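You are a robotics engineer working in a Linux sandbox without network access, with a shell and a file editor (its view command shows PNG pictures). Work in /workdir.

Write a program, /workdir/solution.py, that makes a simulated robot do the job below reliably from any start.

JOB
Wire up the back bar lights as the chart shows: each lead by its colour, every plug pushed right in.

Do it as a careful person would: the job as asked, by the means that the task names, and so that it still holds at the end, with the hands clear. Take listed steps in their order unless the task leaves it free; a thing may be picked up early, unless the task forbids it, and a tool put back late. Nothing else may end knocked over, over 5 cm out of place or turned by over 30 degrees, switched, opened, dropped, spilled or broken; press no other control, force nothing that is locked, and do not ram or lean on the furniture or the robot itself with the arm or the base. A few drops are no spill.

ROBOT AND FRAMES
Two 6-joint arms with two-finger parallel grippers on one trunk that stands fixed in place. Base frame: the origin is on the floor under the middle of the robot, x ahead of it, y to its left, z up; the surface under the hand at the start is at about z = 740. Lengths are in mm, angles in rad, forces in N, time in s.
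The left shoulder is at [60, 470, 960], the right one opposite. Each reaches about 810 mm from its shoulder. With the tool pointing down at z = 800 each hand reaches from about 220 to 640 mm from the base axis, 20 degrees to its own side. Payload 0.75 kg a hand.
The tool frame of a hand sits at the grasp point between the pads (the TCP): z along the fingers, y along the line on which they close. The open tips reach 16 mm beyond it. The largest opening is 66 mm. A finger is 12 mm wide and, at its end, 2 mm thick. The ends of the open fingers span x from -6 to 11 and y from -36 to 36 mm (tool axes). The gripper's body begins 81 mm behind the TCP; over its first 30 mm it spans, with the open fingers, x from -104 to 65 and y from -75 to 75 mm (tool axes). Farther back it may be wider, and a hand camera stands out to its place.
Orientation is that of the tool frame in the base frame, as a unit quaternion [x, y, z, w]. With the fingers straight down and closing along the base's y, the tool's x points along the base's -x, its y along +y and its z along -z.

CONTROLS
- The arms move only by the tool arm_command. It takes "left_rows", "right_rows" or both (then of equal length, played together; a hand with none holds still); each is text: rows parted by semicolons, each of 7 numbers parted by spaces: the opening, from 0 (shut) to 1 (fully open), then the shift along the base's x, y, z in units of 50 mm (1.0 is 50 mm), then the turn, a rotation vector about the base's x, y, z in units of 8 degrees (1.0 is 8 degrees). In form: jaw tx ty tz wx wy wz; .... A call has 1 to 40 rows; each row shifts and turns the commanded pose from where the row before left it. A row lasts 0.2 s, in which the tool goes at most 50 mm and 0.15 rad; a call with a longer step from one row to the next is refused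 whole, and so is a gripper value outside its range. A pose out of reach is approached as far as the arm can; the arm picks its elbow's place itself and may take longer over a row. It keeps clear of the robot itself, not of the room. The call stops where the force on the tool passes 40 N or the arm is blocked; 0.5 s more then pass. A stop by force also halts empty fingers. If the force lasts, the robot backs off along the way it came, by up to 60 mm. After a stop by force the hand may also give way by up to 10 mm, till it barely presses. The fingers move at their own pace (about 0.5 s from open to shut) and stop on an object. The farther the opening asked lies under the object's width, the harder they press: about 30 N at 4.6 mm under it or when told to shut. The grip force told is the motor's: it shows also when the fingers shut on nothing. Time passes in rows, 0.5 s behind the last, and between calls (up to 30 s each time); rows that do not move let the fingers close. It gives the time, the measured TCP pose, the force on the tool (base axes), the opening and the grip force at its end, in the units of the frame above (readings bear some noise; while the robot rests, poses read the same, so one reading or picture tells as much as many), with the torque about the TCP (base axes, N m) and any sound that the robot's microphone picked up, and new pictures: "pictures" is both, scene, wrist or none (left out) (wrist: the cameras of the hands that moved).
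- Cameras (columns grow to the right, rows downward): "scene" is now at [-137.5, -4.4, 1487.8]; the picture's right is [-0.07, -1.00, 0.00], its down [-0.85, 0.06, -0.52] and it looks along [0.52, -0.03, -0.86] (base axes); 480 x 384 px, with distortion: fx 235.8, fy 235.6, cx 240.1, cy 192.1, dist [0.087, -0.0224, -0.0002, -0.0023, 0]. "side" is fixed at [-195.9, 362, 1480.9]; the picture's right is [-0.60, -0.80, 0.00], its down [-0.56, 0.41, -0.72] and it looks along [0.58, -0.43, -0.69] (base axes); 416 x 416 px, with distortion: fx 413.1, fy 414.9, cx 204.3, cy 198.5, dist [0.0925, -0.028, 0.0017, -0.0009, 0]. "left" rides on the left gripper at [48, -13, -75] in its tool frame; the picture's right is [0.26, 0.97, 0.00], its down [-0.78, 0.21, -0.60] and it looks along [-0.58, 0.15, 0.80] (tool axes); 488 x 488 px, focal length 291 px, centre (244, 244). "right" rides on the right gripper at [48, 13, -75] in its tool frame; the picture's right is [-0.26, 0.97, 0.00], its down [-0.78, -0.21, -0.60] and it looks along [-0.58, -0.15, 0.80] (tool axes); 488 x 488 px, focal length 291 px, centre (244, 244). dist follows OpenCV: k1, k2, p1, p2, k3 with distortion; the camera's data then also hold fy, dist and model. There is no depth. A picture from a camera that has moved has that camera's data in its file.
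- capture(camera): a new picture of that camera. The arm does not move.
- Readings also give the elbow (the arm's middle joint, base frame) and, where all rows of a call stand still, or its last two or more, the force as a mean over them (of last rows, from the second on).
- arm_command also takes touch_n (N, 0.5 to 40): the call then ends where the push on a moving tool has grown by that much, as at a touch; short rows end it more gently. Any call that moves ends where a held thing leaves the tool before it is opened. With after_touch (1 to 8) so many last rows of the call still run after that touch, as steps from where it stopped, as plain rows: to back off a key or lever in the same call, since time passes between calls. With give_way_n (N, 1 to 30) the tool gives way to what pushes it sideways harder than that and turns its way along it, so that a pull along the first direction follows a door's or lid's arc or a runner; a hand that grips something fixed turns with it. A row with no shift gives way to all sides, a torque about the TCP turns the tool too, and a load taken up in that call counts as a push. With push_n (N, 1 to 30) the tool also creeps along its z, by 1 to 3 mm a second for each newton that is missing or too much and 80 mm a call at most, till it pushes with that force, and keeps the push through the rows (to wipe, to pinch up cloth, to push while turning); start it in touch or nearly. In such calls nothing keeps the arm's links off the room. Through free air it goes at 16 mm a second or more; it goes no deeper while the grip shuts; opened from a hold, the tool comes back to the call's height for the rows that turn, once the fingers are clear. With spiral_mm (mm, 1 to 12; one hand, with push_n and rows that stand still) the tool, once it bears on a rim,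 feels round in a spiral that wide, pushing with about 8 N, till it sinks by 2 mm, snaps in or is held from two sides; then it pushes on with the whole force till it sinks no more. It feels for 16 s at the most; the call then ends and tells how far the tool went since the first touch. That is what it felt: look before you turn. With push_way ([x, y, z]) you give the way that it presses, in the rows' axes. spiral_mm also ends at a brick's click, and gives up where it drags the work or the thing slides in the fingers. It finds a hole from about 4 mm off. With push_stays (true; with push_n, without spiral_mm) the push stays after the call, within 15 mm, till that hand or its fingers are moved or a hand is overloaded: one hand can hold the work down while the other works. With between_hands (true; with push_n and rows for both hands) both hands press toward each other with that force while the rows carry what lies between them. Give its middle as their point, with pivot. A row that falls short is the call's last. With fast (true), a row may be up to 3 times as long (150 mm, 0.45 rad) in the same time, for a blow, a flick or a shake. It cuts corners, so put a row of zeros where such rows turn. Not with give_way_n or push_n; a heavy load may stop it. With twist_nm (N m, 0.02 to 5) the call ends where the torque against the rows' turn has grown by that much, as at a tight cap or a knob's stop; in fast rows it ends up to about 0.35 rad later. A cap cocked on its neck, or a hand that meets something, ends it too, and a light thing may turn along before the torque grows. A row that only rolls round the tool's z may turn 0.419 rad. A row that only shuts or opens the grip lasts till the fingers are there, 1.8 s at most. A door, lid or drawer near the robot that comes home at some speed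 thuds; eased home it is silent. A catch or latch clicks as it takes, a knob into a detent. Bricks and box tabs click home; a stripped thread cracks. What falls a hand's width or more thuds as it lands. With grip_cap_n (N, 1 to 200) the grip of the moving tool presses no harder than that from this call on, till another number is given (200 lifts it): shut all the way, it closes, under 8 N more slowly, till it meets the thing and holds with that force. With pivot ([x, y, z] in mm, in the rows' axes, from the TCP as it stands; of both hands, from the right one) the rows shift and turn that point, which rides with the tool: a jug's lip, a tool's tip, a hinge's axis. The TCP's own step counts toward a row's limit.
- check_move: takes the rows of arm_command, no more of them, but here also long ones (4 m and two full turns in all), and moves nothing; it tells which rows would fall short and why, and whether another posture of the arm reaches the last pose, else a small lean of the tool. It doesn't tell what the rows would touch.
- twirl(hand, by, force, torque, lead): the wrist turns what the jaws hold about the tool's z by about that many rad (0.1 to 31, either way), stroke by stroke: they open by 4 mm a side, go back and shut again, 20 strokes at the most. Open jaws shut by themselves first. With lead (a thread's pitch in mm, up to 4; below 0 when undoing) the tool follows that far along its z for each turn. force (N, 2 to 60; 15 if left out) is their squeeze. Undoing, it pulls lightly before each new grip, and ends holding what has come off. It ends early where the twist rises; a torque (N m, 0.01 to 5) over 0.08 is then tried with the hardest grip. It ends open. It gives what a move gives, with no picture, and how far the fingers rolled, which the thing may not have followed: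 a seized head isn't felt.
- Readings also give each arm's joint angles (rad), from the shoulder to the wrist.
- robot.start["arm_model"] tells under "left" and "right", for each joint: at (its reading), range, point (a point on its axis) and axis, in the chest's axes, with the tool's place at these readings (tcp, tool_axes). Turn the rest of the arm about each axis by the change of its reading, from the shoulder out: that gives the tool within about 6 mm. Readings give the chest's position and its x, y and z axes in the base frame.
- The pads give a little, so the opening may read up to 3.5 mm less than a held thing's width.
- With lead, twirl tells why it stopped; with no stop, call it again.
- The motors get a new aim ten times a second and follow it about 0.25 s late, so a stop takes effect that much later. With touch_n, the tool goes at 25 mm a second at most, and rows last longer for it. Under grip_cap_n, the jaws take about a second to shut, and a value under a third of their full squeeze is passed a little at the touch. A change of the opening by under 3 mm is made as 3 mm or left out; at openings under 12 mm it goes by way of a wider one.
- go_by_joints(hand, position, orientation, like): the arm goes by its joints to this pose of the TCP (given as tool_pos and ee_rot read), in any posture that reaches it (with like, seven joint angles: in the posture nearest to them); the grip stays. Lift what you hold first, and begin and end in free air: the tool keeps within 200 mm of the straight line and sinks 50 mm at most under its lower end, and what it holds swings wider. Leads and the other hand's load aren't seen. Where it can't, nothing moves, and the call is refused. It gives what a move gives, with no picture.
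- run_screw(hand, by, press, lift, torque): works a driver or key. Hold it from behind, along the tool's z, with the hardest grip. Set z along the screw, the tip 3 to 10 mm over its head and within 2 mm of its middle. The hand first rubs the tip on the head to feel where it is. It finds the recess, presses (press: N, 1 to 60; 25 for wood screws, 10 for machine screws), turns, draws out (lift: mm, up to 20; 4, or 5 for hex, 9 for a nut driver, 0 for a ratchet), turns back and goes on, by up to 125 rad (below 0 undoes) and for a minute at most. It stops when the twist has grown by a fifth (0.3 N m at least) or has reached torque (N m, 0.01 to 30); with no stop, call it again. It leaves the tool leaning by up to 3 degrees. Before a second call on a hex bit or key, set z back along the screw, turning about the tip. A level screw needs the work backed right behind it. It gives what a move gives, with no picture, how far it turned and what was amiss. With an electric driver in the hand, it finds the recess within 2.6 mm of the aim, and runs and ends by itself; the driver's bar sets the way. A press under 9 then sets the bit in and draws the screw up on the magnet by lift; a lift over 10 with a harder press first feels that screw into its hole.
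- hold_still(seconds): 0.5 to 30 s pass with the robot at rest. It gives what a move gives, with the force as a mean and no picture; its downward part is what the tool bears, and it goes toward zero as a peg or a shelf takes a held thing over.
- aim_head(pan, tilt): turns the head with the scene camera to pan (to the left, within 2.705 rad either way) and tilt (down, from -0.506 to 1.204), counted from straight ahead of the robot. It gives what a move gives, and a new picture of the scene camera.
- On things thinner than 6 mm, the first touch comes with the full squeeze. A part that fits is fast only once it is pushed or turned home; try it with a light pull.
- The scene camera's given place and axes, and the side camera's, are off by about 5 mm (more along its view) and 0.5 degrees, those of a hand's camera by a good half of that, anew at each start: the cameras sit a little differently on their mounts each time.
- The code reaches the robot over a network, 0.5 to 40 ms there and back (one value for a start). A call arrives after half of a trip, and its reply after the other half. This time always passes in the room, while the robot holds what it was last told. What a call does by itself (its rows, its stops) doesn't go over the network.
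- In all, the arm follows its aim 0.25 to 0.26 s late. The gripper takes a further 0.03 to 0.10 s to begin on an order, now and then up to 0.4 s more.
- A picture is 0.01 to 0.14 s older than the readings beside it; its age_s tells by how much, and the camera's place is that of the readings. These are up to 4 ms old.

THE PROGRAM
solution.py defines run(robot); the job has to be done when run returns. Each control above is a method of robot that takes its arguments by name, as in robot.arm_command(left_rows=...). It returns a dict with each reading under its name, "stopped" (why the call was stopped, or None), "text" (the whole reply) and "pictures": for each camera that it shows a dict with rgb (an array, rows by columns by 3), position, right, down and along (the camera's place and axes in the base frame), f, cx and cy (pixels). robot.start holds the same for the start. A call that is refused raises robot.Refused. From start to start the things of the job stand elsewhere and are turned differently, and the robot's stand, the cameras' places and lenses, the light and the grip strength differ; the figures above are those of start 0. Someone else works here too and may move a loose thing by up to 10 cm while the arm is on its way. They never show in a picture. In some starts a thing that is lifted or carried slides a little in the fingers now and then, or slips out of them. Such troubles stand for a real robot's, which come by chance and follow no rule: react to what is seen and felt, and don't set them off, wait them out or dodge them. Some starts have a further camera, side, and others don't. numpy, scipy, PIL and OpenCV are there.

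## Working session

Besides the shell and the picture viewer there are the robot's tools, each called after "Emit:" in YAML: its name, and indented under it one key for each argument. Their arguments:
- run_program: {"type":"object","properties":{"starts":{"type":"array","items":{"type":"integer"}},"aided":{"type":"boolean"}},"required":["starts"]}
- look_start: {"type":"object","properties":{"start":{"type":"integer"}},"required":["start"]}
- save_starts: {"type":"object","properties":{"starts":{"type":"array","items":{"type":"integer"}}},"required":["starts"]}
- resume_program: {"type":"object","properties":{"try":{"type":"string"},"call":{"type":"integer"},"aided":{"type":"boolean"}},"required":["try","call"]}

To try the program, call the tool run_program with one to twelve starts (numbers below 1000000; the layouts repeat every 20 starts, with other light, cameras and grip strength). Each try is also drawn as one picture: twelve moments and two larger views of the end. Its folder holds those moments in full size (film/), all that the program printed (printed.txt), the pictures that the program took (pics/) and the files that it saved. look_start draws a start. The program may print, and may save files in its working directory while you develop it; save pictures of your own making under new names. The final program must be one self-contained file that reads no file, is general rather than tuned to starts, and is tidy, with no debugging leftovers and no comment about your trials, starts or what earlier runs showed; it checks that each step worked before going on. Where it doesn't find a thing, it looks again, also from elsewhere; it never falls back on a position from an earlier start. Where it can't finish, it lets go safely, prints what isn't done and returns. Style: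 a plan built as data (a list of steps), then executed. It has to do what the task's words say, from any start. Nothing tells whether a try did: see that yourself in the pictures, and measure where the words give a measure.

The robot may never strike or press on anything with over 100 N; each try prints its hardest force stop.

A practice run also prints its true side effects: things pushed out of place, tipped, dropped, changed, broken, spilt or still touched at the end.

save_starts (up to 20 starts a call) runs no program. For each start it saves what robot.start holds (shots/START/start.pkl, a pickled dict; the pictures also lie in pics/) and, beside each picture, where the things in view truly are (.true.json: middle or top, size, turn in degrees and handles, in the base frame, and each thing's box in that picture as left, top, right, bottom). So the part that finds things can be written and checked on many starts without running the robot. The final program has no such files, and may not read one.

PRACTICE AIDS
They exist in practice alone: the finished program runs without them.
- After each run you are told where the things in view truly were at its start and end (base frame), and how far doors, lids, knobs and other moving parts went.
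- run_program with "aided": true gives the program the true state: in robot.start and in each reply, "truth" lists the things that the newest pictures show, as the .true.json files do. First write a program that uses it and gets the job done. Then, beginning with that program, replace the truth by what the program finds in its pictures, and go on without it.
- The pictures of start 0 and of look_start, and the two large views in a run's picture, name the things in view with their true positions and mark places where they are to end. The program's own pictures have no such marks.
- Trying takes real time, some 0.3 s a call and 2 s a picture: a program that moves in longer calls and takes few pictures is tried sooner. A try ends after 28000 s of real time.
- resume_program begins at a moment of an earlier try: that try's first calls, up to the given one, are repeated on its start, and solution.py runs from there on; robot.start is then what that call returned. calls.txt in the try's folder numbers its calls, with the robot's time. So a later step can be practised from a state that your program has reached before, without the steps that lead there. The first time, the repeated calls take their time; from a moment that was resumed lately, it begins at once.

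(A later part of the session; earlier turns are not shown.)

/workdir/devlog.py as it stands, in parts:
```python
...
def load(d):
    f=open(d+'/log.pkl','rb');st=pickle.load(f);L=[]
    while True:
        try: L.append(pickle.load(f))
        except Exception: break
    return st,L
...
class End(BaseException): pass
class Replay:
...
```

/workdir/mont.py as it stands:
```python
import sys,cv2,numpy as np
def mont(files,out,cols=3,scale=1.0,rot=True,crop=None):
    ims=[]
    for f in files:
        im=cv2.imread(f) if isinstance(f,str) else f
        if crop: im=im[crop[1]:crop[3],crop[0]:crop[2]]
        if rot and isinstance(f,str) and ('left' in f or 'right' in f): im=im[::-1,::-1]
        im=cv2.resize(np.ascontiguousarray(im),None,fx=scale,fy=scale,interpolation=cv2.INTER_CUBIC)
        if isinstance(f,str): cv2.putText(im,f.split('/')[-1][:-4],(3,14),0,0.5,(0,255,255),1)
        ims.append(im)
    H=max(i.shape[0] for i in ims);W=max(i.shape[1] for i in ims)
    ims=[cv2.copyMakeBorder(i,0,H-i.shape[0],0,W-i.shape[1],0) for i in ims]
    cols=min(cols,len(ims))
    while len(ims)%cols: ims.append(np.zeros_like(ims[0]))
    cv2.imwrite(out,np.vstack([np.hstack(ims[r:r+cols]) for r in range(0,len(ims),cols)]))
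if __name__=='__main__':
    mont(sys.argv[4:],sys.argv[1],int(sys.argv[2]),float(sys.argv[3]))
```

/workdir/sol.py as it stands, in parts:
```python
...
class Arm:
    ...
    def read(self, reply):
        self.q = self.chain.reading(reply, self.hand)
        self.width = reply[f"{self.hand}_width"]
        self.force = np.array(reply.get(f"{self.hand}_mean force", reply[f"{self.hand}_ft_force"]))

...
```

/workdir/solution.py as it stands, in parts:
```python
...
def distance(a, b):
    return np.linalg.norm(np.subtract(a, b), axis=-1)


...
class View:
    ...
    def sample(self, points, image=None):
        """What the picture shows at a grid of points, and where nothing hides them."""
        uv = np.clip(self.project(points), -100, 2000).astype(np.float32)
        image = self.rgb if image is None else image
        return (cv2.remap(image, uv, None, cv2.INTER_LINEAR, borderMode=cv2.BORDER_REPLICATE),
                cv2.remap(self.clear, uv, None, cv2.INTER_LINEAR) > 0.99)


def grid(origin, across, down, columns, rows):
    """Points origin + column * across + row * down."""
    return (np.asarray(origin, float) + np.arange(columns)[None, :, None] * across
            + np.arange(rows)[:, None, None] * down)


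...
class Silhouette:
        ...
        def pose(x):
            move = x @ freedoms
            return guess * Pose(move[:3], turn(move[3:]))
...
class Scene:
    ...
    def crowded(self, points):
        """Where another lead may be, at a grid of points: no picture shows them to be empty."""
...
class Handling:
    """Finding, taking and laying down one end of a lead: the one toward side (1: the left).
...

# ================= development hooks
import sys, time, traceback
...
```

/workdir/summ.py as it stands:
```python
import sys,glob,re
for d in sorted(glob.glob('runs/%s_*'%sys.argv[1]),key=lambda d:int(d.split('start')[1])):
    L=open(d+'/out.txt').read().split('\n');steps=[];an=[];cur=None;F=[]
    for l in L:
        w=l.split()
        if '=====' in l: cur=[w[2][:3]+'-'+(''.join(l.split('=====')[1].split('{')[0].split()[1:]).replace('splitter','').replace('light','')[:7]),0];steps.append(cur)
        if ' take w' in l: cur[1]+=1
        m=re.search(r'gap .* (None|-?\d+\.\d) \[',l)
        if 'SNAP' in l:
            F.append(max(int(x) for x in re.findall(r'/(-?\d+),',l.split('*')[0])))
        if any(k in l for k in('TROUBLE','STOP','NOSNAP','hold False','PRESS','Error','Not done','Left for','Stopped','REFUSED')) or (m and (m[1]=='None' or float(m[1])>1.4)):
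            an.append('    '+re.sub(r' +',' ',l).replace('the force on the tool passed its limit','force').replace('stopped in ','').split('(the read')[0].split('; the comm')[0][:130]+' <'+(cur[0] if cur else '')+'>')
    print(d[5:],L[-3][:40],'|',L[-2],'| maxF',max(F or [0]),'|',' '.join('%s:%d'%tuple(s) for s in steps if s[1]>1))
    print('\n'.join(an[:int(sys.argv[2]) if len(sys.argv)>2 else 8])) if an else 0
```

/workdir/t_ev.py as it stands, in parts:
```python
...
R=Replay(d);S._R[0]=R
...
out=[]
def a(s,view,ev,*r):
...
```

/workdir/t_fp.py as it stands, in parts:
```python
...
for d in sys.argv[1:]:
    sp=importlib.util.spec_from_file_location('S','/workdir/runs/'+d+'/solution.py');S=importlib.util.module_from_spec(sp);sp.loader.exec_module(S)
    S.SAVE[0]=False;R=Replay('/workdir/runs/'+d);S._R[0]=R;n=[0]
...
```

View /workdir/v/a.jpg

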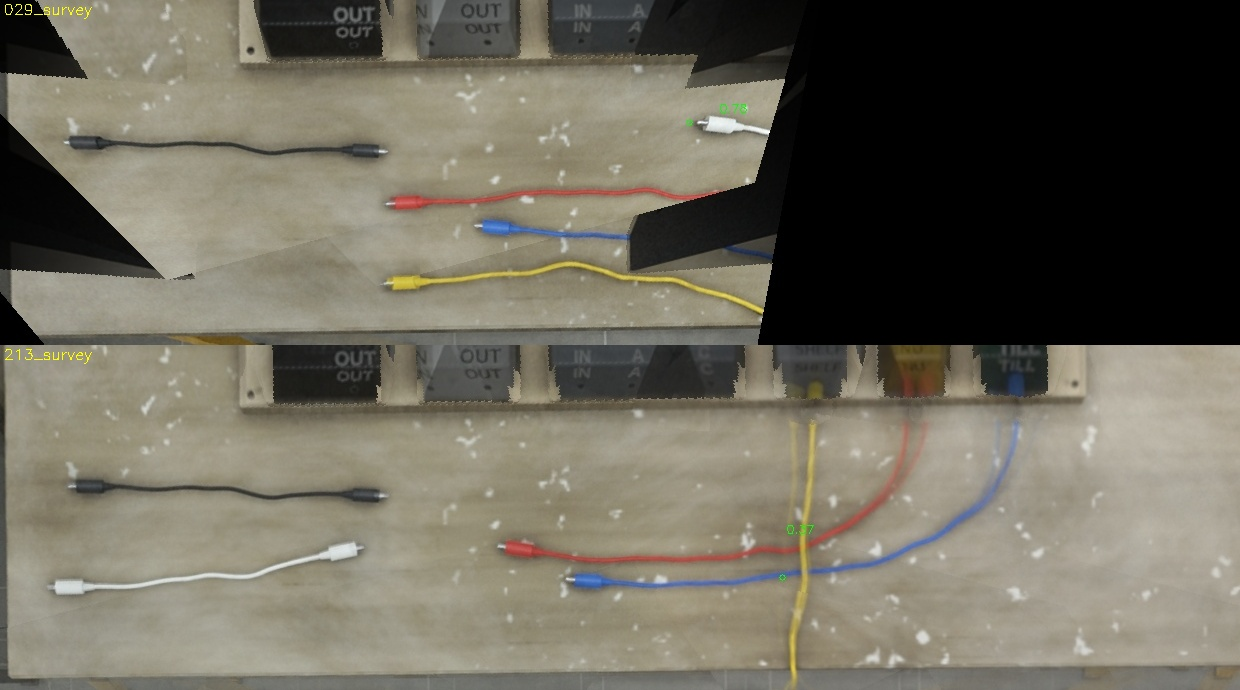

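View /workdir/v/p.png

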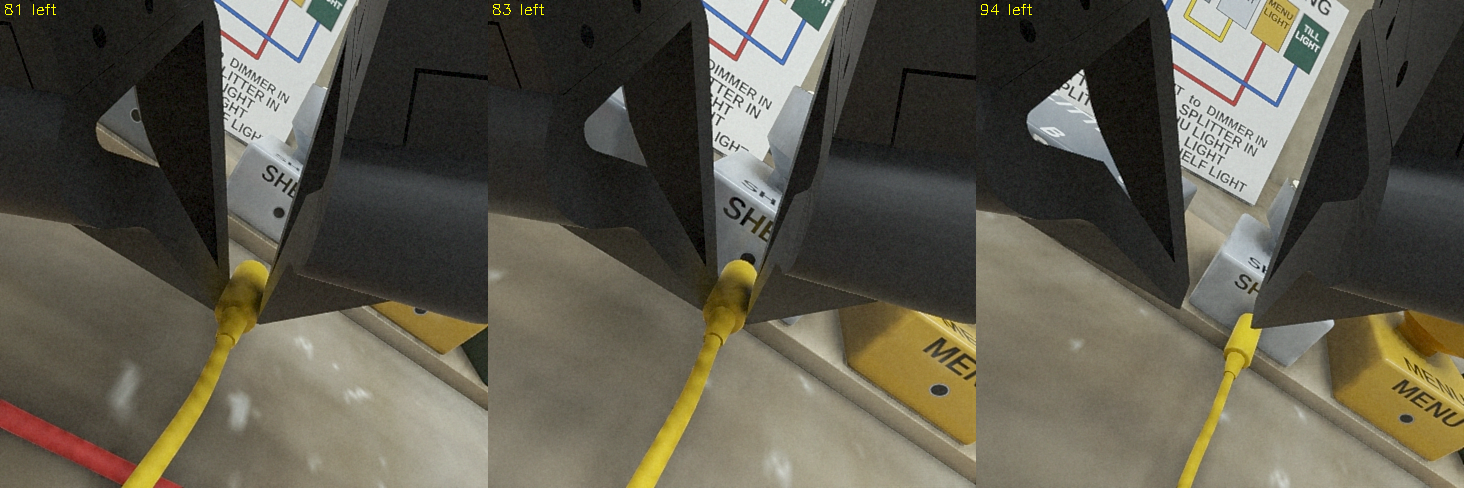

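```bash
cd /workdir && for s in 24 32 13; do echo "== $s"; grep -n "=====\|PRESS\|SNAP\|push from\|gap \|STOP" runs/013_start$s/out.txt | sed 's/the force on the tool passed its limit/force/' | cut -c1-230 | awk '/splitter C/ && /=====/{c++} c==1' | head -24; done
```

```text
== 24
79:189 ===== yellow splitter C {('l', 20): 0.5, ('r', 20): 0.5, ('r', 25): 0.7}
85:199 push from [-3.7  0.4 -0.7] [-7.3 10.7  0.4] w 11.5
86:208     NOSNAP True -2.3/8,11 -0.9/7,11 -0.9/6,10 0.4/7,11 2.5/8,8 3.9/11,10 4.6/13,10 5.4/14,10 5.5/-5,-9
87:210 gap splitter C 5.0 [-5.   0.2  0.2] 0.33 [ 62  95 -51] 6
89:212 gap splitter C 4.7 [-4.7  0.2  0.2] 0.29 [ 59  93 -47] 3
90:213 gap splitter C 4.7 [-4.7  0.8  0.2] 0.28 [ 61  88 -49] 9
91:213 PRESS HOME 4.699999999999974
92:218 push from [5.3 0.  0. ] [-5.3  7.9  3.4] w 5.8
93:226 STOP stopped in row 2 (left hand): force at 40 N (the readings are from after the 
94:226     NOSNAP True 5.3/6,4 5.3/12,11 6.0/15,14 6.0/16,11 6.7/16,5 7.0/22,14 7.3/27,17 8.1/-4,-10
95:228 gap splitter C 5.0 [-5.  -0.8  0. ] 0.25 [ 47  66 -39] 3
97:230 gap splitter C 4.5 [-4.5 -1.   0.1] 0.22 [ 56  76 -44] 3
98:231 gap splitter C 4.2 [-4.2 -1.  -0.5] 0.22 [ 60  67 -49] 9
99:231 PRESS HOME 4.20000000000002
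100:235 push from [5.8 0.  0. ] [-6.2 -8.7  3.1] w 6.1
101:242 STOP stopped in row 2 (right hand): force at 40 N (the readings are from after the
102:242     NOSNAP True 5.7/10,-12 5.7/15,-13 5.7/18,-15 5.8/20,-11 5.9/24,-16 6.0/26,-13 6.9/-0,2
103:244 gap splitter C 4.9 [-4.9  0.8  0.2] 0.21 [ 50  76 -38] 4
105:245 gap splitter C 4.7 [-4.7  1.   0. ] 0.22 [ 61  79 -47] 7
106:246 gap splitter C 5.0 [-5.   0.2  0.3] 0.27 [ 59  89 -51] 11
107:246 PRESS HOME 5.000000000000019
108:251 push from [5. 0. 0.] [-4.6  6.3  3.4] w 5.4
109:258 STOP stopped in row 2 (left hand): the arm was blocked; the commanded pose is now the measured one
110:258     NOSNAP True 5.1/8,9 5.1/9,7 5.3/16,13 5.3/19,12 5.6/25,15 5.7/26,10 7.4/-5,-9
== 32
74:181 ===== yellow splitter C {('r', 20): 0.0, ('r', 15): 0.2, ('r', 25): 0.2}
80:192 push from [-4.5 -0.7 -0.5] [-7.9 -8.7  2.5] w 11.4
81:200     NOSNAP True -3.1/8,-9 -1.9/7,-8 0.1/8,-9 2.1/10,-8 4.0/15,-12 5.0/16,-10 5.3/16,-6 5.3/-1,3
82:202 gap splitter C 4.4 [-4.4  0.5  0.2] 0.33 [ 53  90 -47] 5
84:203 gap splitter C 4.3 [-4.3  0.5  0.1] 0.33 [ 57  88 -49] 5
85:204 gap splitter C 4.7 [-4.7  0.8  0.5] 0.30 [ 65  86 -53] 9
86:204 PRESS HOME 4.699999999999987
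87:208 push from [5.3 0.  0. ] [-8.  -8.1  3.6] w 5.7
88:221 STOP stopped in row 2 (right hand): the arm was blocked; the commanded pose is now the measured one
89:221     SNAP True 5.3/11,-8 5.5/11,-4 5.4/16,-10 5.8/9,2 5.8/10,-1 6.1/9,1 6.0/18,-11 6.1/19,-8 6.2/22,-10 6.2/24,-10 6.3/28,-10 10.8/36,-10* 10.8/-2,1
90:223 gap splitter C -0.3 [0.3 0.7 0.2] 0.28 [ 35  86 -37] 3
91:223 ===== blue splitter B {('r', 20): 0.1, ('r', 25): 0.2, ('r', 30): 0.5}
97:234 push from [-4.2  0.1 -0.4] [ -8.  -10.4   2.2] w 11.4
98:242     NOSNAP True -2.7/9,-10 -0.3/10,-10 0.5/9,-12 2.1/11,-11 3.5/11,-7 4.8/15,-11 5.7/12,-5 5.5/10,-11
99:244 gap splitter B 4.7 [-4.7  0.5  0. ] 0.38 [ 58  87 -47] 7
101:245 gap splitter B 4.8 [-4.8  0.5  0. ] 0.37 [ 59  86 -49] 6
102:246 gap splitter B 4.8 [-4.8  0.5  0.1] 0.39 [ 64  83 -57] 9
103:246 PRESS HOME 4.800000000000017
104:250 push from [5.2 0.  0. ] [ -9.1 -10.8   3.3] w 5.7
105:263 STOP stopped in row 2 (right hand): force at 40 N (the readings are from after the
106:263     NOSNAP True 5.3/13,-13 5.5/16,-14 5.5/13,-6 5.8/14,-6 6.0/18,-9 6.2/14,-0 6.2/16,-4 6.2/22,-12 6.2/18,-3 6.3/20,-4 6.2/30,-18 6.4/33,-10 8.6/2,-2
107:265 gap splitter B 2.1 [-2.1  1.  -0.4] 0.29 [ 44  74 -41] 4
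108:265 ===== red splitter A {('r', 25): 1.2, ('r', 30): 1.2, ('r', 20): 1.3}
114:276 push from [-4.5  0.4 -0.6] [ -8.5 -11.7   2.3] w 11.4
== 13
65:152 ===== yellow splitter C {('r', 20): 0.0, ('r', 15): 0.2, ('r', 25): 0.2}
76:173 push from [-3.  -0.5  0.2] [-4.9 -7.2  2.6] w 11.7
77:184     NOSNAP True -2.3/6,-7 -1.0/4,-8 -0.3/4,-7 1.1/2,-3 1.9/5,-3 2.7/10,-10 3.6/11,-7 4.4/12,-5 5.1/16,-10 5.8/21,-14 5.8/0,-2
78:186 gap splitter C 5.0 [-5.   0.8  0.3] 0.24 [ 37  83 -34] 5
80:187 gap splitter C 4.9 [-4.9  0.7  0.2] 0.26 [ 62  89 -50] 6
81:188 gap splitter C 4.6 [-4.6  0.2  0.1] 0.29 [ 61  88 -52] 8
82:188 PRESS HOME 4.599999999999985
83:192 push from [ 5.4 -0.   0. ] [-5.9 -7.9  3.8] w 6.0
84:200 STOP stopped in row 2 (right hand): force at 40 N (the readings are from after the
85:200     NOSNAP True 5.3/9,-9 5.3/11,-8 5.5/17,-13 5.5/18,-10 5.6/23,-13 5.6/21,-3 5.7/28,-12 6.3/-1,2
86:202 gap splitter C 4.1 [-4.1  1.  -0.2] 0.18 [ 48  56 -33] 3
88:203 gap splitter C 5.1 [-5.1  1.2  0.2] 0.20 [ 63  64 -50] 7
89:204 gap splitter C 4.9 [-4.9  0.3  0.4] 0.26 [ 61  90 -52] 8
90:204 PRESS HOME 4.900000000000024
91:208 push from [ 5.1 -0.   0. ] [-3.7 -4.6  3.3] w 6.0
92:215 STOP stopped in row 2 (right hand): force at 40 N (the readings are from after the
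93:215     NOSNAP True 5.2/8,-6 5.2/10,-3 5.3/14,-10 5.3/20,-14 5.1/23,-13 5.2/26,-10 5.7/-2,2
94:217 gap splitter C 5.4 [-5.4  1.   0.2] 0.21 [ 50  73 -38] 3
96:218 gap splitter C 5.2 [-5.2  1.   0.2] 0.22 [ 61  78 -50] 6
97:219 gap splitter C 5.4 [-5.4 -0.2  0.4] 0.28 [ 62  88 -56] 8
98:219 PRESS HOME 5.400000000000007
99:223 push from [ 4.6 -0.   0. ] [-5.7 -7.1  4.5] w 5.7
100:231 STOP stopped in row 2 (right hand): force at 40 N (the readings are from after the
101:231     NOSNAP True 4.7/10,-12 4.8/15,-13 4.7/12,-1 5.0/16,-5 5.0/21,-11 5.0/25,-14 5.2/31,-15 5.4/-3,4
```

```bash
cd /workdir && cat > t_snap.py <<'E'
import sys,glob,re
for run in sys.argv[1:]:
  for d in sorted(glob.glob('runs/%s_*'%run),key=lambda d:int(d.split('start')[1])):
    L=open(d+'/out.txt').read().split('\n');out=[];N=[]
    for l in L:
        if '=====' in l: cur=''.join(l.split('=====')[1].split('{')[0].split()[1:]).replace('splitter','s').replace('light','').replace('dimmer','d').replace('powerpack','p')[:3]
        m=re.search(r'take w \S+ N (\S+)',l)
        if m: N.append(float(m[1]))
        m=re.search(r'push from \[.*\] \[\s*(\S+)',l)
        if m: idle=-float(m[1])
        if 'SNAP' in l:
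            T=re.findall(r'(-?[\d.]+)/(-?\d+),(-?\d+)(\*?)',l)
            k=next((i for i,t in enumerate(T) if t[3]),len(T))
            out.append('%s:%d%s'%(cur,max(int(t[1]) for t in T[:k])-idle,'' if k<len(T) else '!'))
    print(d[5:].ljust(12),'N%.0f'%sorted(N)[len(N)//2],' '.join(out))
E
python3 t_snap.py 011 012; grep -h "NOSNAP" -B1 -A6 runs/012_*/out.txt | cut -c1-260
```

```text
011_start3   N29 she:18 men:16 til:10 sC:17 sB:13 sA:13 sIN:9 dOU:20 dIN:13 pOU:13
011_start19  N33 she:17 men:17 sC:10 sB:23 sA:23 sIN:15 dOU:8 dIN:14 pOU:15
012_start0   N30 she:19 men:14 til:15 sC:16 sB:11 sA:15 sIN:18 dOU:9 dIN:11 pOU:18
012_start1   N25 she:15 men:10 til:22 sC:12 sB:12 sA:9 sIN:10 dOU:15 dIN:20 pOU:10
012_start2   N29 she:11 men:16 til:15 sC:10 sB:20 sA:23 sIN:13 dOU:15 dIN:16 pOU:18
012_start4   N31 she:17 men:8 til:23! til:27 sC:15 sB:8 sA:16 sIN:12 dOU:13 dIN:13 pOU:11
012_start5   N33 she:9 men:12 til:9 sC:18 sB:19 sA:10 sIN:9 dOU:21 dIN:14 pOU:9
012_start6   N32 she:19 men:19 til:12 sC:13 sB:9 sA:15 sIN:11 dOU:12 dIN:17 pOU:24! pOU:18
012_start7   N33 she:20 men:9 til:16 sC:11 sB:14 sA:9 sIN:13 dOU:11 dIN:14 pOU:15
012_start8   N33 she:10 men:10 til:10 sC:9 sB:13 sA:10 sIN:5 dOU:11 dIN:15 pOU:11
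012_start9   N31 she:22 men:17 til:13 sC:13 sB:16 sA:15 sIN:13 dOU:13 dIN:15 pOU:13
012_start10  N32 she:18 men:18 til:10 sC:16 sB:20 sA:10 sIN:11 dOU:19 dIN:15 pOU:19
012_start11  N26 she:15 men:13 til:10 sC:14 sB:14 sA:11 sIN:7 dOU:19 dIN:20 pOU:12
012_start12  N33 she:18 men:23 til:16 sC:17 sB:11 sA:19 sIN:17 dOU:17 dIN:16 pOU:25
120 push from [-3.2  0.1 -0.3] [-7.5 -4.8  1.4]
135     NOSNAP -2.6/7,-4 -1.6/8,-5 -0.3/7,-4 0.3/5,-2 1.4/10,-4 3.1/13,-5 4.1/12,-3 4.2/19,-6 5.1/23,-7 5.7/26,-7 6.3/29,-7 9.4/27,-4 11.8/31,-7 15.7/30,-5 15.8/1,-1
136 STOP stopped in row 10 (right hand): the held thing left the tool; the commanded pose is now the measured one
136 TROUBLE in attempt : a move was cut short: stopped in row 10 (right hand): the held thing left the tool; the commanded pose is now 
139 gap till light 4.5 [-4.5 -0.2  0.3] 0.27 [ 60  81 -52] 2
140 gap till light 3.9 [-3.9 -1.  -0.4] 0.23 [ 62  73 -55] 2
140 PRESS HOME 3.9000000000000226
144 push from [ 6.1  0.  -0. ] [-2.7 -0.6  4.5]
--
292 push from [-4.7  0.5 -0.2] [-6.5  2.7  1.7]
308     NOSNAP -4.1/7,3 -2.6/6,3 -1.7/6,3 -0.2/7,2 1.2/6,3 3.6/6,2 4.2/12,4 6.0/14,4 6.3/12,2 7.2/16,3 8.0/21,4 8.8/28,6 9.4/28,4 11.8/31,4 15.1/31,5 14.8/-2,-3
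310 hold True [ 5.3 -0.  -1.8] pitch 4.6 0.22 [ 65  67 -31] w 11.6 tip [-9.3 -2.5] roll 16
312 push from [-4.  -1.1 -0.2] [-6.9  2.8  2.3]
326     SNAP -3.2/6,4 -1.9/6,4 -1.1/6,4 0.6/5,4 2.4/6,3 3.7/10,6 5.3/8,-0 6.1/11,2 7.0/17,5 7.5/19,4 8.4/25,5 12.2/25,4* 12.6/27,5 12.2/1,-0
328 gap power pack OUT -1.5 [ 1.5 -0.  -0.3] 0.31 [ 33  61 -43] 2
330 gap till light -1.0 [ 1.   0.5 -0.5] 0.26 [ 40  68 -40] 2
331 gap menu light -0.3 [ 0.3  0.2 -0.1] 0.31 [ 47  91 -43] 4
```

```bash
cd /workdir && python3 summ.py 013 0 | cut -c1-200; grep -n "STOP\|TROUBLE" runs/013_start18/out.txt | grep -v "isn't right in" | cut -c1-200; grep -n -i "77" runs/013_start18/calls.txt | grep -i "stop\|force" | cut -c1-300 | head; tail -3 runs/013_start18/printed.txt; cat t_txt.py; cat devlog.py
```

```text
013_start13 Not done: yellow lead into splitter C | 989 END real 1962 cpu 103 | maxF 36 | yel-C:2 red-A:2

013_start14 Not done: yellow lead into splitter C | 1653 END real 3158 cpu 151 | maxF 36 | yel-shelf:2 blu-till:2 whi-IN:2

013_start15 Not done: yellow lead into splitter C; y | 1392 END real 2800 cpu 144 | maxF 35 | yel-C:2

013_start16 Not done: yellow lead into splitter C; y | 2127 END real 4088 cpu 242 | maxF 38 | blu-B:2

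013_start17 Every plug is right in. | 468 END real 1106 cpu 63 | maxF 35 | red-menu:2

013_start18 Every plug is right in. | 637 END real 1472 cpu 78 | maxF 31 | red-menu:2 blu-till:2 blu-B:2

013_start24 Not done: blue lead into splitter B; yel | 1254 END real 2594 cpu 119 | maxF 34 | yel-shelf:2 blu-till:2 blu-B:2

013_start32 Not done: red lead into splitter A; blue | 930 END real 1947 cpu 103 | maxF 36 | red-menu:2 blu-till:2

29: 66 STOP stopped in row 2 (right hand): the force on the tool passed its limit at 77 N (the readings are from after the
32: 69 STOP stopped in row 4 (right hand): the force on the tool passed its limit at 40 N (the readings are from after the
33: 69 TROUBLE in lay_down : a move was cut short: stopped in row 4 (right hand): the force on the tool passed its limit at 40 N (the readi
77:183 STOP stopped in row 2 (right hand): the force on the tool passed its limit at 40 N (the readings are from after the
85:197 STOP stopped in row 2 (right hand): the force on the tool passed its limit at 40 N (the readings are from after the
93:212 STOP stopped in row 2 (right hand): the force on the tool passed its limit at 40 N (the readings are from after the
101:226 STOP stopped in row 2 (right hand): the force on the tool passed its limit at 40 N (the readings are from after the
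109:242 STOP stopped in row 2 (left hand): the arm was blocked; the commanded pose is now the measured one
117:258 STOP stopped in row 2 (right hand): the force on the tool passed its limit at 40 N (the readings are from after the
125:275 STOP stopped in row 2 (left hand): the force on the tool passed its limit at 40 N (the readings are from after the 
150:326 STOP stopped in row 2 (right hand): the force on the tool passed its limit at 40 N (the readings are from after the
282:577 STOP stopped in row 2 (right hand): the force on the tool passed its limit at 40 N (the readings are from after the
290:591 STOP stopped in row 2 (right hand): the force on the tool passed its limit at 40 N (the readings are from after the
298:606 STOP stopped in row 2 (right hand): the force on the tool passed its limit at 40 N (the readings are from after the
306:620 STOP stopped in row 2 (right hand): the force on the tool passed its limit at 40 N (the readings are from after the
import sys,glob,re,collections; sys.path.insert(0,'/workdir')
from devlog import *
C=collections.Counter();E={}
for d in sorted(glob.glob('runs/%s_*'%sys.argv[1])):
    st,L=load(d);L=[l for l in L if l[0]=='call']
    for i,l in enumerate(L):
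        if isinstance(l[3],dict):
            for t in extra(l[3]):
                k=re.sub(r'-?[\d.]+','#',t)[:150];C[k]+=1;E.setdefault(k,[]).append((d[9:],i+1))
for k,c in C.most_common(25): print(c,k,E[k][:6] if c<60 else '')
import pickle,sys,os,glob,json,cv2,numpy as np
class Proxy:
    def __init__(s,robot):
        s._r=robot;s.start=robot.start;s.Refused=robot.Refused;s.log=[];s.f=open('log.pkl','wb');pickle.dump(robot.start,s.f)
    def __getattr__(s,name):
        fn=getattr(s._r,name)
        def call(**kw):
            try: r=fn(**kw)
            except s.Refused as e:
                pickle.dump(('call',name,kw,str(e)),s.f);print('REFUSED',e);raise
            light=dict(r)
            if r.get('pictures'): light['pictures']={c:dict(p,rgb=cv2.imencode('.png',p['rgb'])[1]) for c,p in r['pictures'].items()}
            pickle.dump(('call',name,kw,light),s.f);s.f.flush();s.log.append(name);s.last=r
            return r
        return call
    def note(s,tag,**kw): pickle.dump(('note',tag,kw,len(s.log)),s.f);s.f.flush()
def load(d):
    f=open(d+'/log.pkl','rb');st=pickle.load(f);L=[]
    while True:
        try: L.append(pickle.load(f))
        except Exception: break
    return st,L
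def unpack(r):
    if isinstance(r,dict) and r.get('pictures'): r=dict(r,pictures={c:dict(p,rgb=cv2.imdecode(p['rgb'],1)) for c,p in r['pictures'].items()})
    return r
class End(BaseException): pass
class Replay:
    class Refused(Exception): pass
    def __init__(s,d):
        s.start,L=load(d);s.calls=[l for l in L if l[0]=='call'];s.log=[]
    def __getattr__(s,name):
        def call(**kw):
            if len(s.log)>=len(s.calls): raise End()
            _,n,k,r=s.calls[len(s.log)];s.log.append(n)
            if n!=name or k.get('pictures')!=kw.get('pictures') or set(k)!=set(kw): print('DIVERGED at',len(s.log),n,name);raise End()
            if isinstance(r,str): raise s.Refused(r)
            s.last=unpack(r);return s.last
        return call
    def note(s,*a,**k): pass
def extra(r): return [l for l in r['text'].split('\n') if not l.startswith(('left_','right_','time','chest','head','truth')) and 'joints allow' not in l]
```

```bash
cd /workdir && sed -n 20,45p runs/013_start18/out.txt | cut -c1-260; python3 - <<'E'
from devlog import *
st,L=load('runs/013_start18');L=[l for l in L if l[0]=='call']
for i in range(60,71):
    r=L[i-1][3];print(i,L[i-1][1],r['right_tool_pos'],r['right_ft_force'],r['right_width'],r.get('heard'),(r['stopped'] or '')[:400], L[i-1][2].get('right_rows','')[:70])
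E
```

```text
 41 take w 11.5 N 33.3 miss [ 0.2 -0.3 -0.2]
 42 hold True [ 0.8  0.  -0.3] pitch 0.9 0.26 [ 76  89 -44] w 11.5 tip [-2.8 -2.8] roll 0
 46 push from [-3.4  0.8  0.4] [-7.8 -6.4  2.2] w 11.5
 56     SNAP True -2.3/4,-6 -1.8/5,-6 -0.0/6,-7 1.2/7,-6 3.0/9,-5 3.7/15,-10 4.3/18,-9 5.2/21,-10 9.0/15,-3* 8.9/-4,5
 58 gap shelf light 0.5 [-0.5  0.3  0. ] 0.28 [ 51  86 -42] 7
 58 ===== red menu light {('r', 20): 0.5, ('r', 15): 0.8, ('r', 25): 0.8}
 62 find 4 ['(377,-157,-87°)0.75/0.75']
 62 choose 0s right behind 3 pitch 20 roll 10 FIT clutter 0.00 cost 1.5 plug (377,-157,-87°)
 64 close_in 1s right behind 3 pitch 20 roll 10 FIT clutter 0.00 cost 1.5 plug (377,-156,-88°) [0.8]
 66 STOP stopped in row 2 (right hand): the force on the tool passed its limit at 77 N (the readings are from after the
 68 take w 1.9 N 32.3 miss [-1.9  7.9 10.7]
 68 rest at 0s (358,-228,-90°)
 69 STOP stopped in row 4 (right hand): the force on the tool passed its limit at 40 N (the readings are from after the
 69 TROUBLE in lay_down : a move was cut short: stopped in row 4 (right hand): the force on the tool passed its limit at 40 N (the readi
 74 find 1 ['(377,-158,-88°)0.91/0.91']
 74 choose 0s right behind -9 pitch 0 roll -28 rev relay clutter 0.00 cost 11.5 plug (377,-158,-88°)
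 79 close_in 1s right behind -1 pitch 15 roll 0 FIT clutter 0.00 cost 1.6 plug (377,-158,-87°) [0.8]
 82 take w 11.5 N 32.9 miss [-0.3  3.1  5.5]
 83 hold True [-1.3  0.  -2.5] pitch 0.6 0.30 [ 79  80 -57] w 11.5 tip [ 3.3 -1.4] roll -8
 86 push from [-5.   0.4 -0.4] [-5.7 -5.5  2.2] w 11.5
 96     NOSNAP True -3.9/6,-4 -3.5/6,-5 0.0/4,0 0.6/7,-6 2.1/10,-7 3.3/14,-8 4.1/16,-6 5.2/12,-2 5.7/21,-7 5.9/-2,4
 98 gap menu light 3.9 [-3.9  0.2  0.1] 0.35 [ 61  85 -53] 6
 98 TROUBLE in attempt : the red plug isn't right in
 99 gap menu light 4.0 [-4.   0.2  0. ] 0.34 [ 57  89 -51] 5
100 gap menu light 4.0 [-4.  0.  0.] 0.36 [ 63  85 -54] 3
100 PRESS HOME 3.9999999999999916
60 arm_command [257.1, -103.0, 982.4] [-3.7, -8.8, -2.7] 65.7 None  1.00000 -0.02459 0.65061 -0.03437 0.03104 0.03209 0.00508;1.00000 -0.0
61 arm_command [301.5, -318.7, 986.9] [5.9, 5.3, 2.1] 65.7 None  1.00000 0.12663 -0.62075 0.01506 -0.00084 -0.23456 0.00635;1.00000 0.1
62 arm_command [264.4, -523.0, 988.1] [-6.2, 1.7, -4.3] 65.7 None  1.00000 -0.09539 -0.68446 -0.00418 -0.07067 0.23058 -0.01238;1.00000 -
63 arm_command [366.1, -140.7, 812.6] [-5.0, -8.1, 2.5] 21.7 None  0.33333 0.20912 0.66532 -0.19349 0.17021 -0.25398 -0.71795;0.33333 0.2
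64 arm_command [371.3, -133.9, 787.3] [-3.5, -5.1, 2.8] 21.7 None  0.33333 0.03622 0.10775 -0.03221 0.20276 -0.14822 -0.01971;0.33333 0.0
65 arm_command [381.3, -133.9, 764.9] [-7.1, -7.6, 16.0] 21.7 None  0.33333 -0.04051 -0.01359 0.28424 -0.01080 0.03511 -0.02099;0.33333 0.
66 arm_command [384.1, -131.4, 769.5] [1.6, 2.6, 1.0] 2.2 None stopped in row 2 (right hand): the force on the tool passed its limit at 77 N (the readings are from after the stop); the commanded pose is now the measured one 0.33333 0.09870 0.07658 0.18664 0.08567 -0.14141 0.04812;0.00000 0.000
67 arm_command [384.1, -131.5, 769.5] [1.6, 2.3, 0.8] 1.9 None  0.00000 0.00000 0.00000 0.00000 0.00000 0.00000 0.00000;0.00000 0.0000
68 arm_command [379.8, -134.1, 798.3] [6.8, 9.2, -8.0] 1.9 None  0.00000 -0.01270 -0.00048 0.07910 0.00079 -0.00237 -0.00029;0.00000 -0
69 arm_command [382.4, -151.5, 809.8] [2.4, -0.1, -6.4] 1.9 None stopped in row 4 (right hand): the force on the tool passed its limit at 40 N (the readings are from after the stop); the commanded pose is now the measured one 0.00000 0.00680 -0.00517 0.50877 -0.00816 -0.01521 -0.00727;0.00000 -0
70 arm_command [381.5, -136.7, 777.9] [0.6, -0.5, 4.5] 1.9 None  0.00000 0.00371 -0.00272 0.27822 -0.00423 -0.00828 -0.00407;0.00000 -0
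```

```bash
cd /workdir && ls runs/013_start18/*.jpg | head -20 | tr '\n' ' '; python3 mont.py v/a.jpg 2 0.7 runs/013_start18/064_hover.jpg runs/013_start18/079_hover.jpg; python3 mont.py v/b.jpg 1 1.0 runs/013_start18/062_survey.jpg runs/013_start18/074_survey.jpg
```

```text
runs/013_start18/011_survey.jpg runs/013_start18/013_hover.jpg runs/013_start18/016_rest.jpg runs/013_start18/021_survey.jpg runs/013_start18/024_survey.jpg runs/013_start18/026_hover.jpg runs/013_start18/029_rest.jpg runs/013_start18/034_survey.jpg runs/013_start18/036_survey.jpg runs/013_start18/038_hover.jpg runs/013_start18/042_hold.jpg runs/013_start18/058_gap.jpg runs/013_start18/062_survey.jpg runs/013_start18/064_hover.jpg runs/013_start18/068_rest.jpg runs/013_start18/074_survey.jpg runs/013_start18/079_hover.jpg runs/013_start18/083_hold.jpg runs/013_start18/098_gap.jpg runs/013_start18/099_gap.jpg 
```

View /workdir/v/a.jpg

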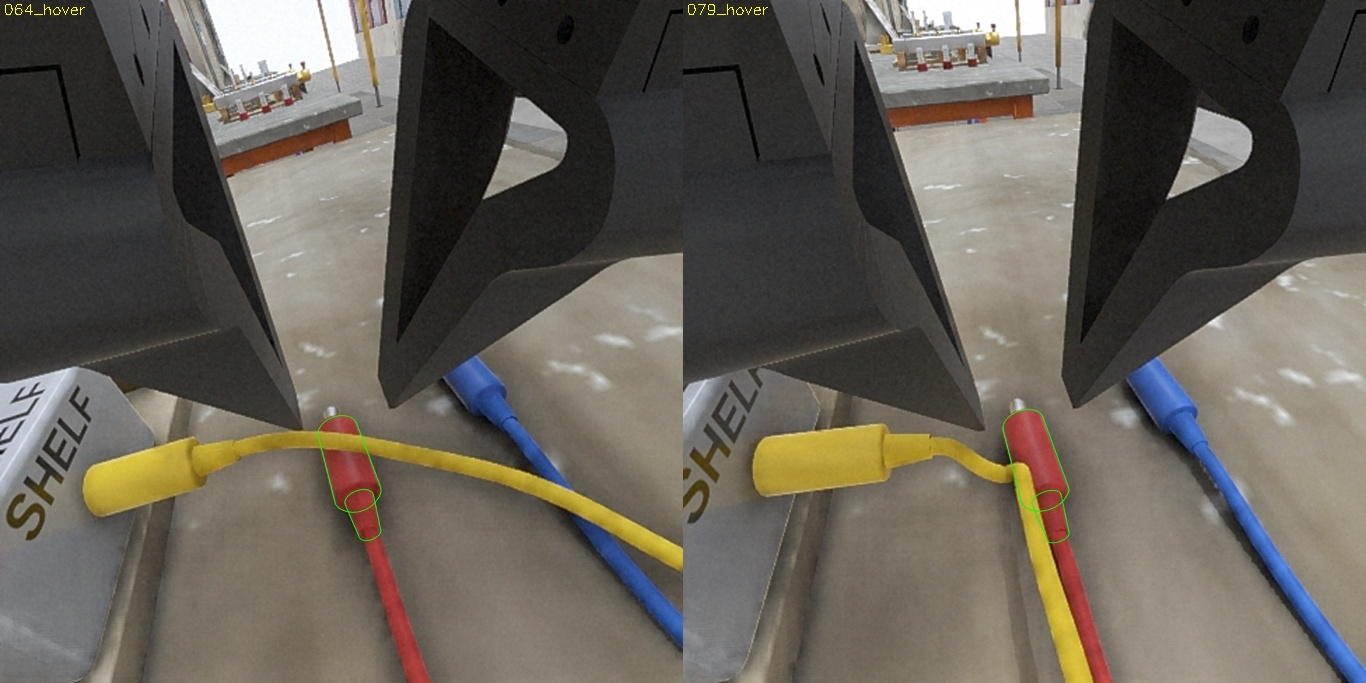

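```bash
cd /workdir && cat t_ev.py; cat > t_arch.py <<'E'
import sys,importlib.util,numpy as np,cv2
from devlog import *
from mont import mont
def module(d):
    src=open(d+'/solution.py').read().split('# ================= development hooks')[0]
    import types;m=types.ModuleType('m');exec(src,m.__dict__);return m
d=sys.argv[1];stop=int(sys.argv[2]);S=module(d);R=Replay(d)
_t=S.Handling.take
def take(s,g):
    if len(R.log)>=stop:
        sc=s.scene;p=g.spot.plug.p;ims=[]
        print(len(sc.looks),[int(S.distance(v.pose.p,p)) for v,_,_ in sc.looks],[v.marks for v,_,_ in sc.looks])
        for z in (2.5,7,12,17,22,27,32):
            pts=S.grid([p[0]+80,p[1]+80,740+z],-S.EY*.6,-S.EX*.6,266,266)
            n=0;c=0
            for v,_,o in sc.looks:
                val,seen=v.sample(pts,o);seen&=S.distance(pts,v.pose.p)<450;n=n+seen;c=c+(seen&(val>.5))
            im=np.uint8(np.dstack([c/np.maximum(n,1)*200]*3));im[sc.crowded(pts)]=(0,0,255);cv2.circle(im,(133,133),12,(0,255,0));cv2.putText(im,str(z),(3,14),0,.5,(0,255,255));ims.append(im)
        mont(ims,'v/a.png',4);raise End()
    return _t(s,g)
S.Handling.take=take
try: S.run(R)
except End: pass
E
python3 t_arch.py runs/013_start18 64
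python3 - <<'E'
import re,glob,numpy as np
M=[]
for f in glob.glob('/workdir/runs/01[123]_*/out.txt'):
    L=open(f).read().split('\n')
    for i,l in enumerate(L):
        m=re.search(r'take w (\S+) N \S+ miss \[(.*)\]',l)
        if m:
            g=[x for x in L[max(i-3,0):i] if 'close_in' in x][-1]
            M.append((float(m[1]),*map(float,m[2].split()),int(re.search(r'behind (-?\d+)',g)[1]),f[14:25],l[:4]))
A=np.array([m[:5] for m in M]);print(len(A),np.percentile(np.abs(A[:,1:4]),[50,90,99],axis=0))
for m in M:
    if abs(m[2])>2.5 or m[3]>3 or (m[4]<13)!=(m[0]>10): print(m)
E
```

```text
import sys,os,pickle; sys.path.insert(0,'/workdir')
import solution as S, numpy as np, cv2
from devlog import *
os.makedirs('/workdir/v/off',exist_ok=True);d=os.path.abspath(sys.argv[1]);os.chdir('/workdir/v/off')
S.SAVE[0]=False
at=[int(a) for a in sys.argv[2:]]
R=Replay(d);S._R[0]=R
add=S.Scene.add
out=[]
def a(s,view,ev,*r):
    n=len(R.log)
    if n in at:
        im=np.uint8(view.rgb[:,:,::-1]).copy();m=im.copy()
        for c,col in dict(black=(255,0,255),white=(255,255,0),red=(0,0,255),blue=(255,0,0),yellow=(0,255,255)).items(): m[ev[c]>0.1]=col
        out.append(np.hstack([im[::-1,::-1],m[::-1,::-1]]))
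        if n==at[-1]:
            cv2.imwrite('/workdir/v/ev.png',np.vstack(out));raise End()
    return add(s,view,ev,*r)
S.Scene.add=a
so=sys.stdout;sys.stdout=open('/dev/null','w')
try: S._run(R)
except End: pass
6 [402, 360, 373, 505, 141, 124] [6, 8, 5, 0, 2, 1]
344 [[0.6   0.8   0.5  ]
 [1.87  2.17  1.6  ]
 [2.7   4.257 5.1  ]]
(2.0, 0.6, -3.3, 0.3, 30, '011_start3/', '134 ')
(7.7, -2.7, 4.3, 0.8, 7, '013_start16', '1034')
(11.6, 0.1, 2.8, 0.2, 3, '011_start19', '307 ')
(11.6, -0.8, -3.0, -0.0, 3, '011_start19', '535 ')
(11.6, -1.0, -2.6, 2.6, 3, '012_start6/', ' 35 ')
(11.6, 0.8, -3.2, -0.6, 3, '012_start6/', '208 ')
(11.8, 0.6, 2.7, 0.2, 3, '012_start7/', ' 18 ')
(1.8, -0.8, -2.9, 0.7, 30, '013_start24', '146 ')
(11.5, -2.6, -4.2, 4.0, 3, '013_start24', '374 ')
(11.5, 0.9, -6.5, 4.2, 3, '012_start9/', ' 50 ')
(11.5, 3.5, 5.8, 4.0, 3, '012_start9/', '303 ')
(1.9, -1.9, 7.9, 10.7, 3, '013_start18', ' 68 ')
(11.5, -0.3, 3.1, 5.5, -1, '013_start18', ' 82 ')
(11.5, 2.1, 2.6, 0.1, 3, '013_start18', '349 ')
(11.5, 0.3, -2.7, -0.6, 3, '013_start18', '458 ')
(11.5, 0.3, 3.0, -0.7, 3, '013_start18', '493 ')
(11.4, 0.7, -2.9, -0.2, 3, '013_start32', '273 ')
(11.5, 0.8, 0.5, 4.9, 3, '012_start4/', ' 47 ')
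(11.5, -2.1, -3.7, 4.1, 3, '012_start4/', '187 ')
(11.8, 1.4, 3.0, 1.6, 3, '012_start4/', '245 ')
(11.4, 0.5, -0.7, 5.1, 3, '012_start1/', '122 ')
(11.4, -0.1, 4.1, 3.5, 3, '012_start0/', '133 ')
(11.0, 0.3, -0.7, 5.1, 3, '012_start0/', '205 ')
(11.3, -2.0, -3.6, 1.5, 3, '012_start5/', ' 36 ')
(11.6, 1.4, -3.3, 3.3, 3, '012_start5/', '130 ')
(11.6, 1.6, -1.6, 4.4, 3, '012_start5/', '195 ')
(11.6, 0.5, 3.8, 2.8, 3, '012_start5/', '286 ')
(11.6, -1.6, 2.6, 1.8, 3, '012_start8/', '123 ')
(11.6, -1.9, -2.6, 4.0, 3, '012_start8/', '204 ')
(11.6, 2.3, -2.1, 5.4, 3, '012_start8/', '215 ')
(11.6, 1.5, 2.9, 1.3, 3, '012_start8/', '268 ')
(11.4, -1.6, -2.8, 0.9, 3, '013_start13', '352 ')
(11.4, -0.4, 3.6, 4.4, 3, '013_start17', ' 82 ')
```

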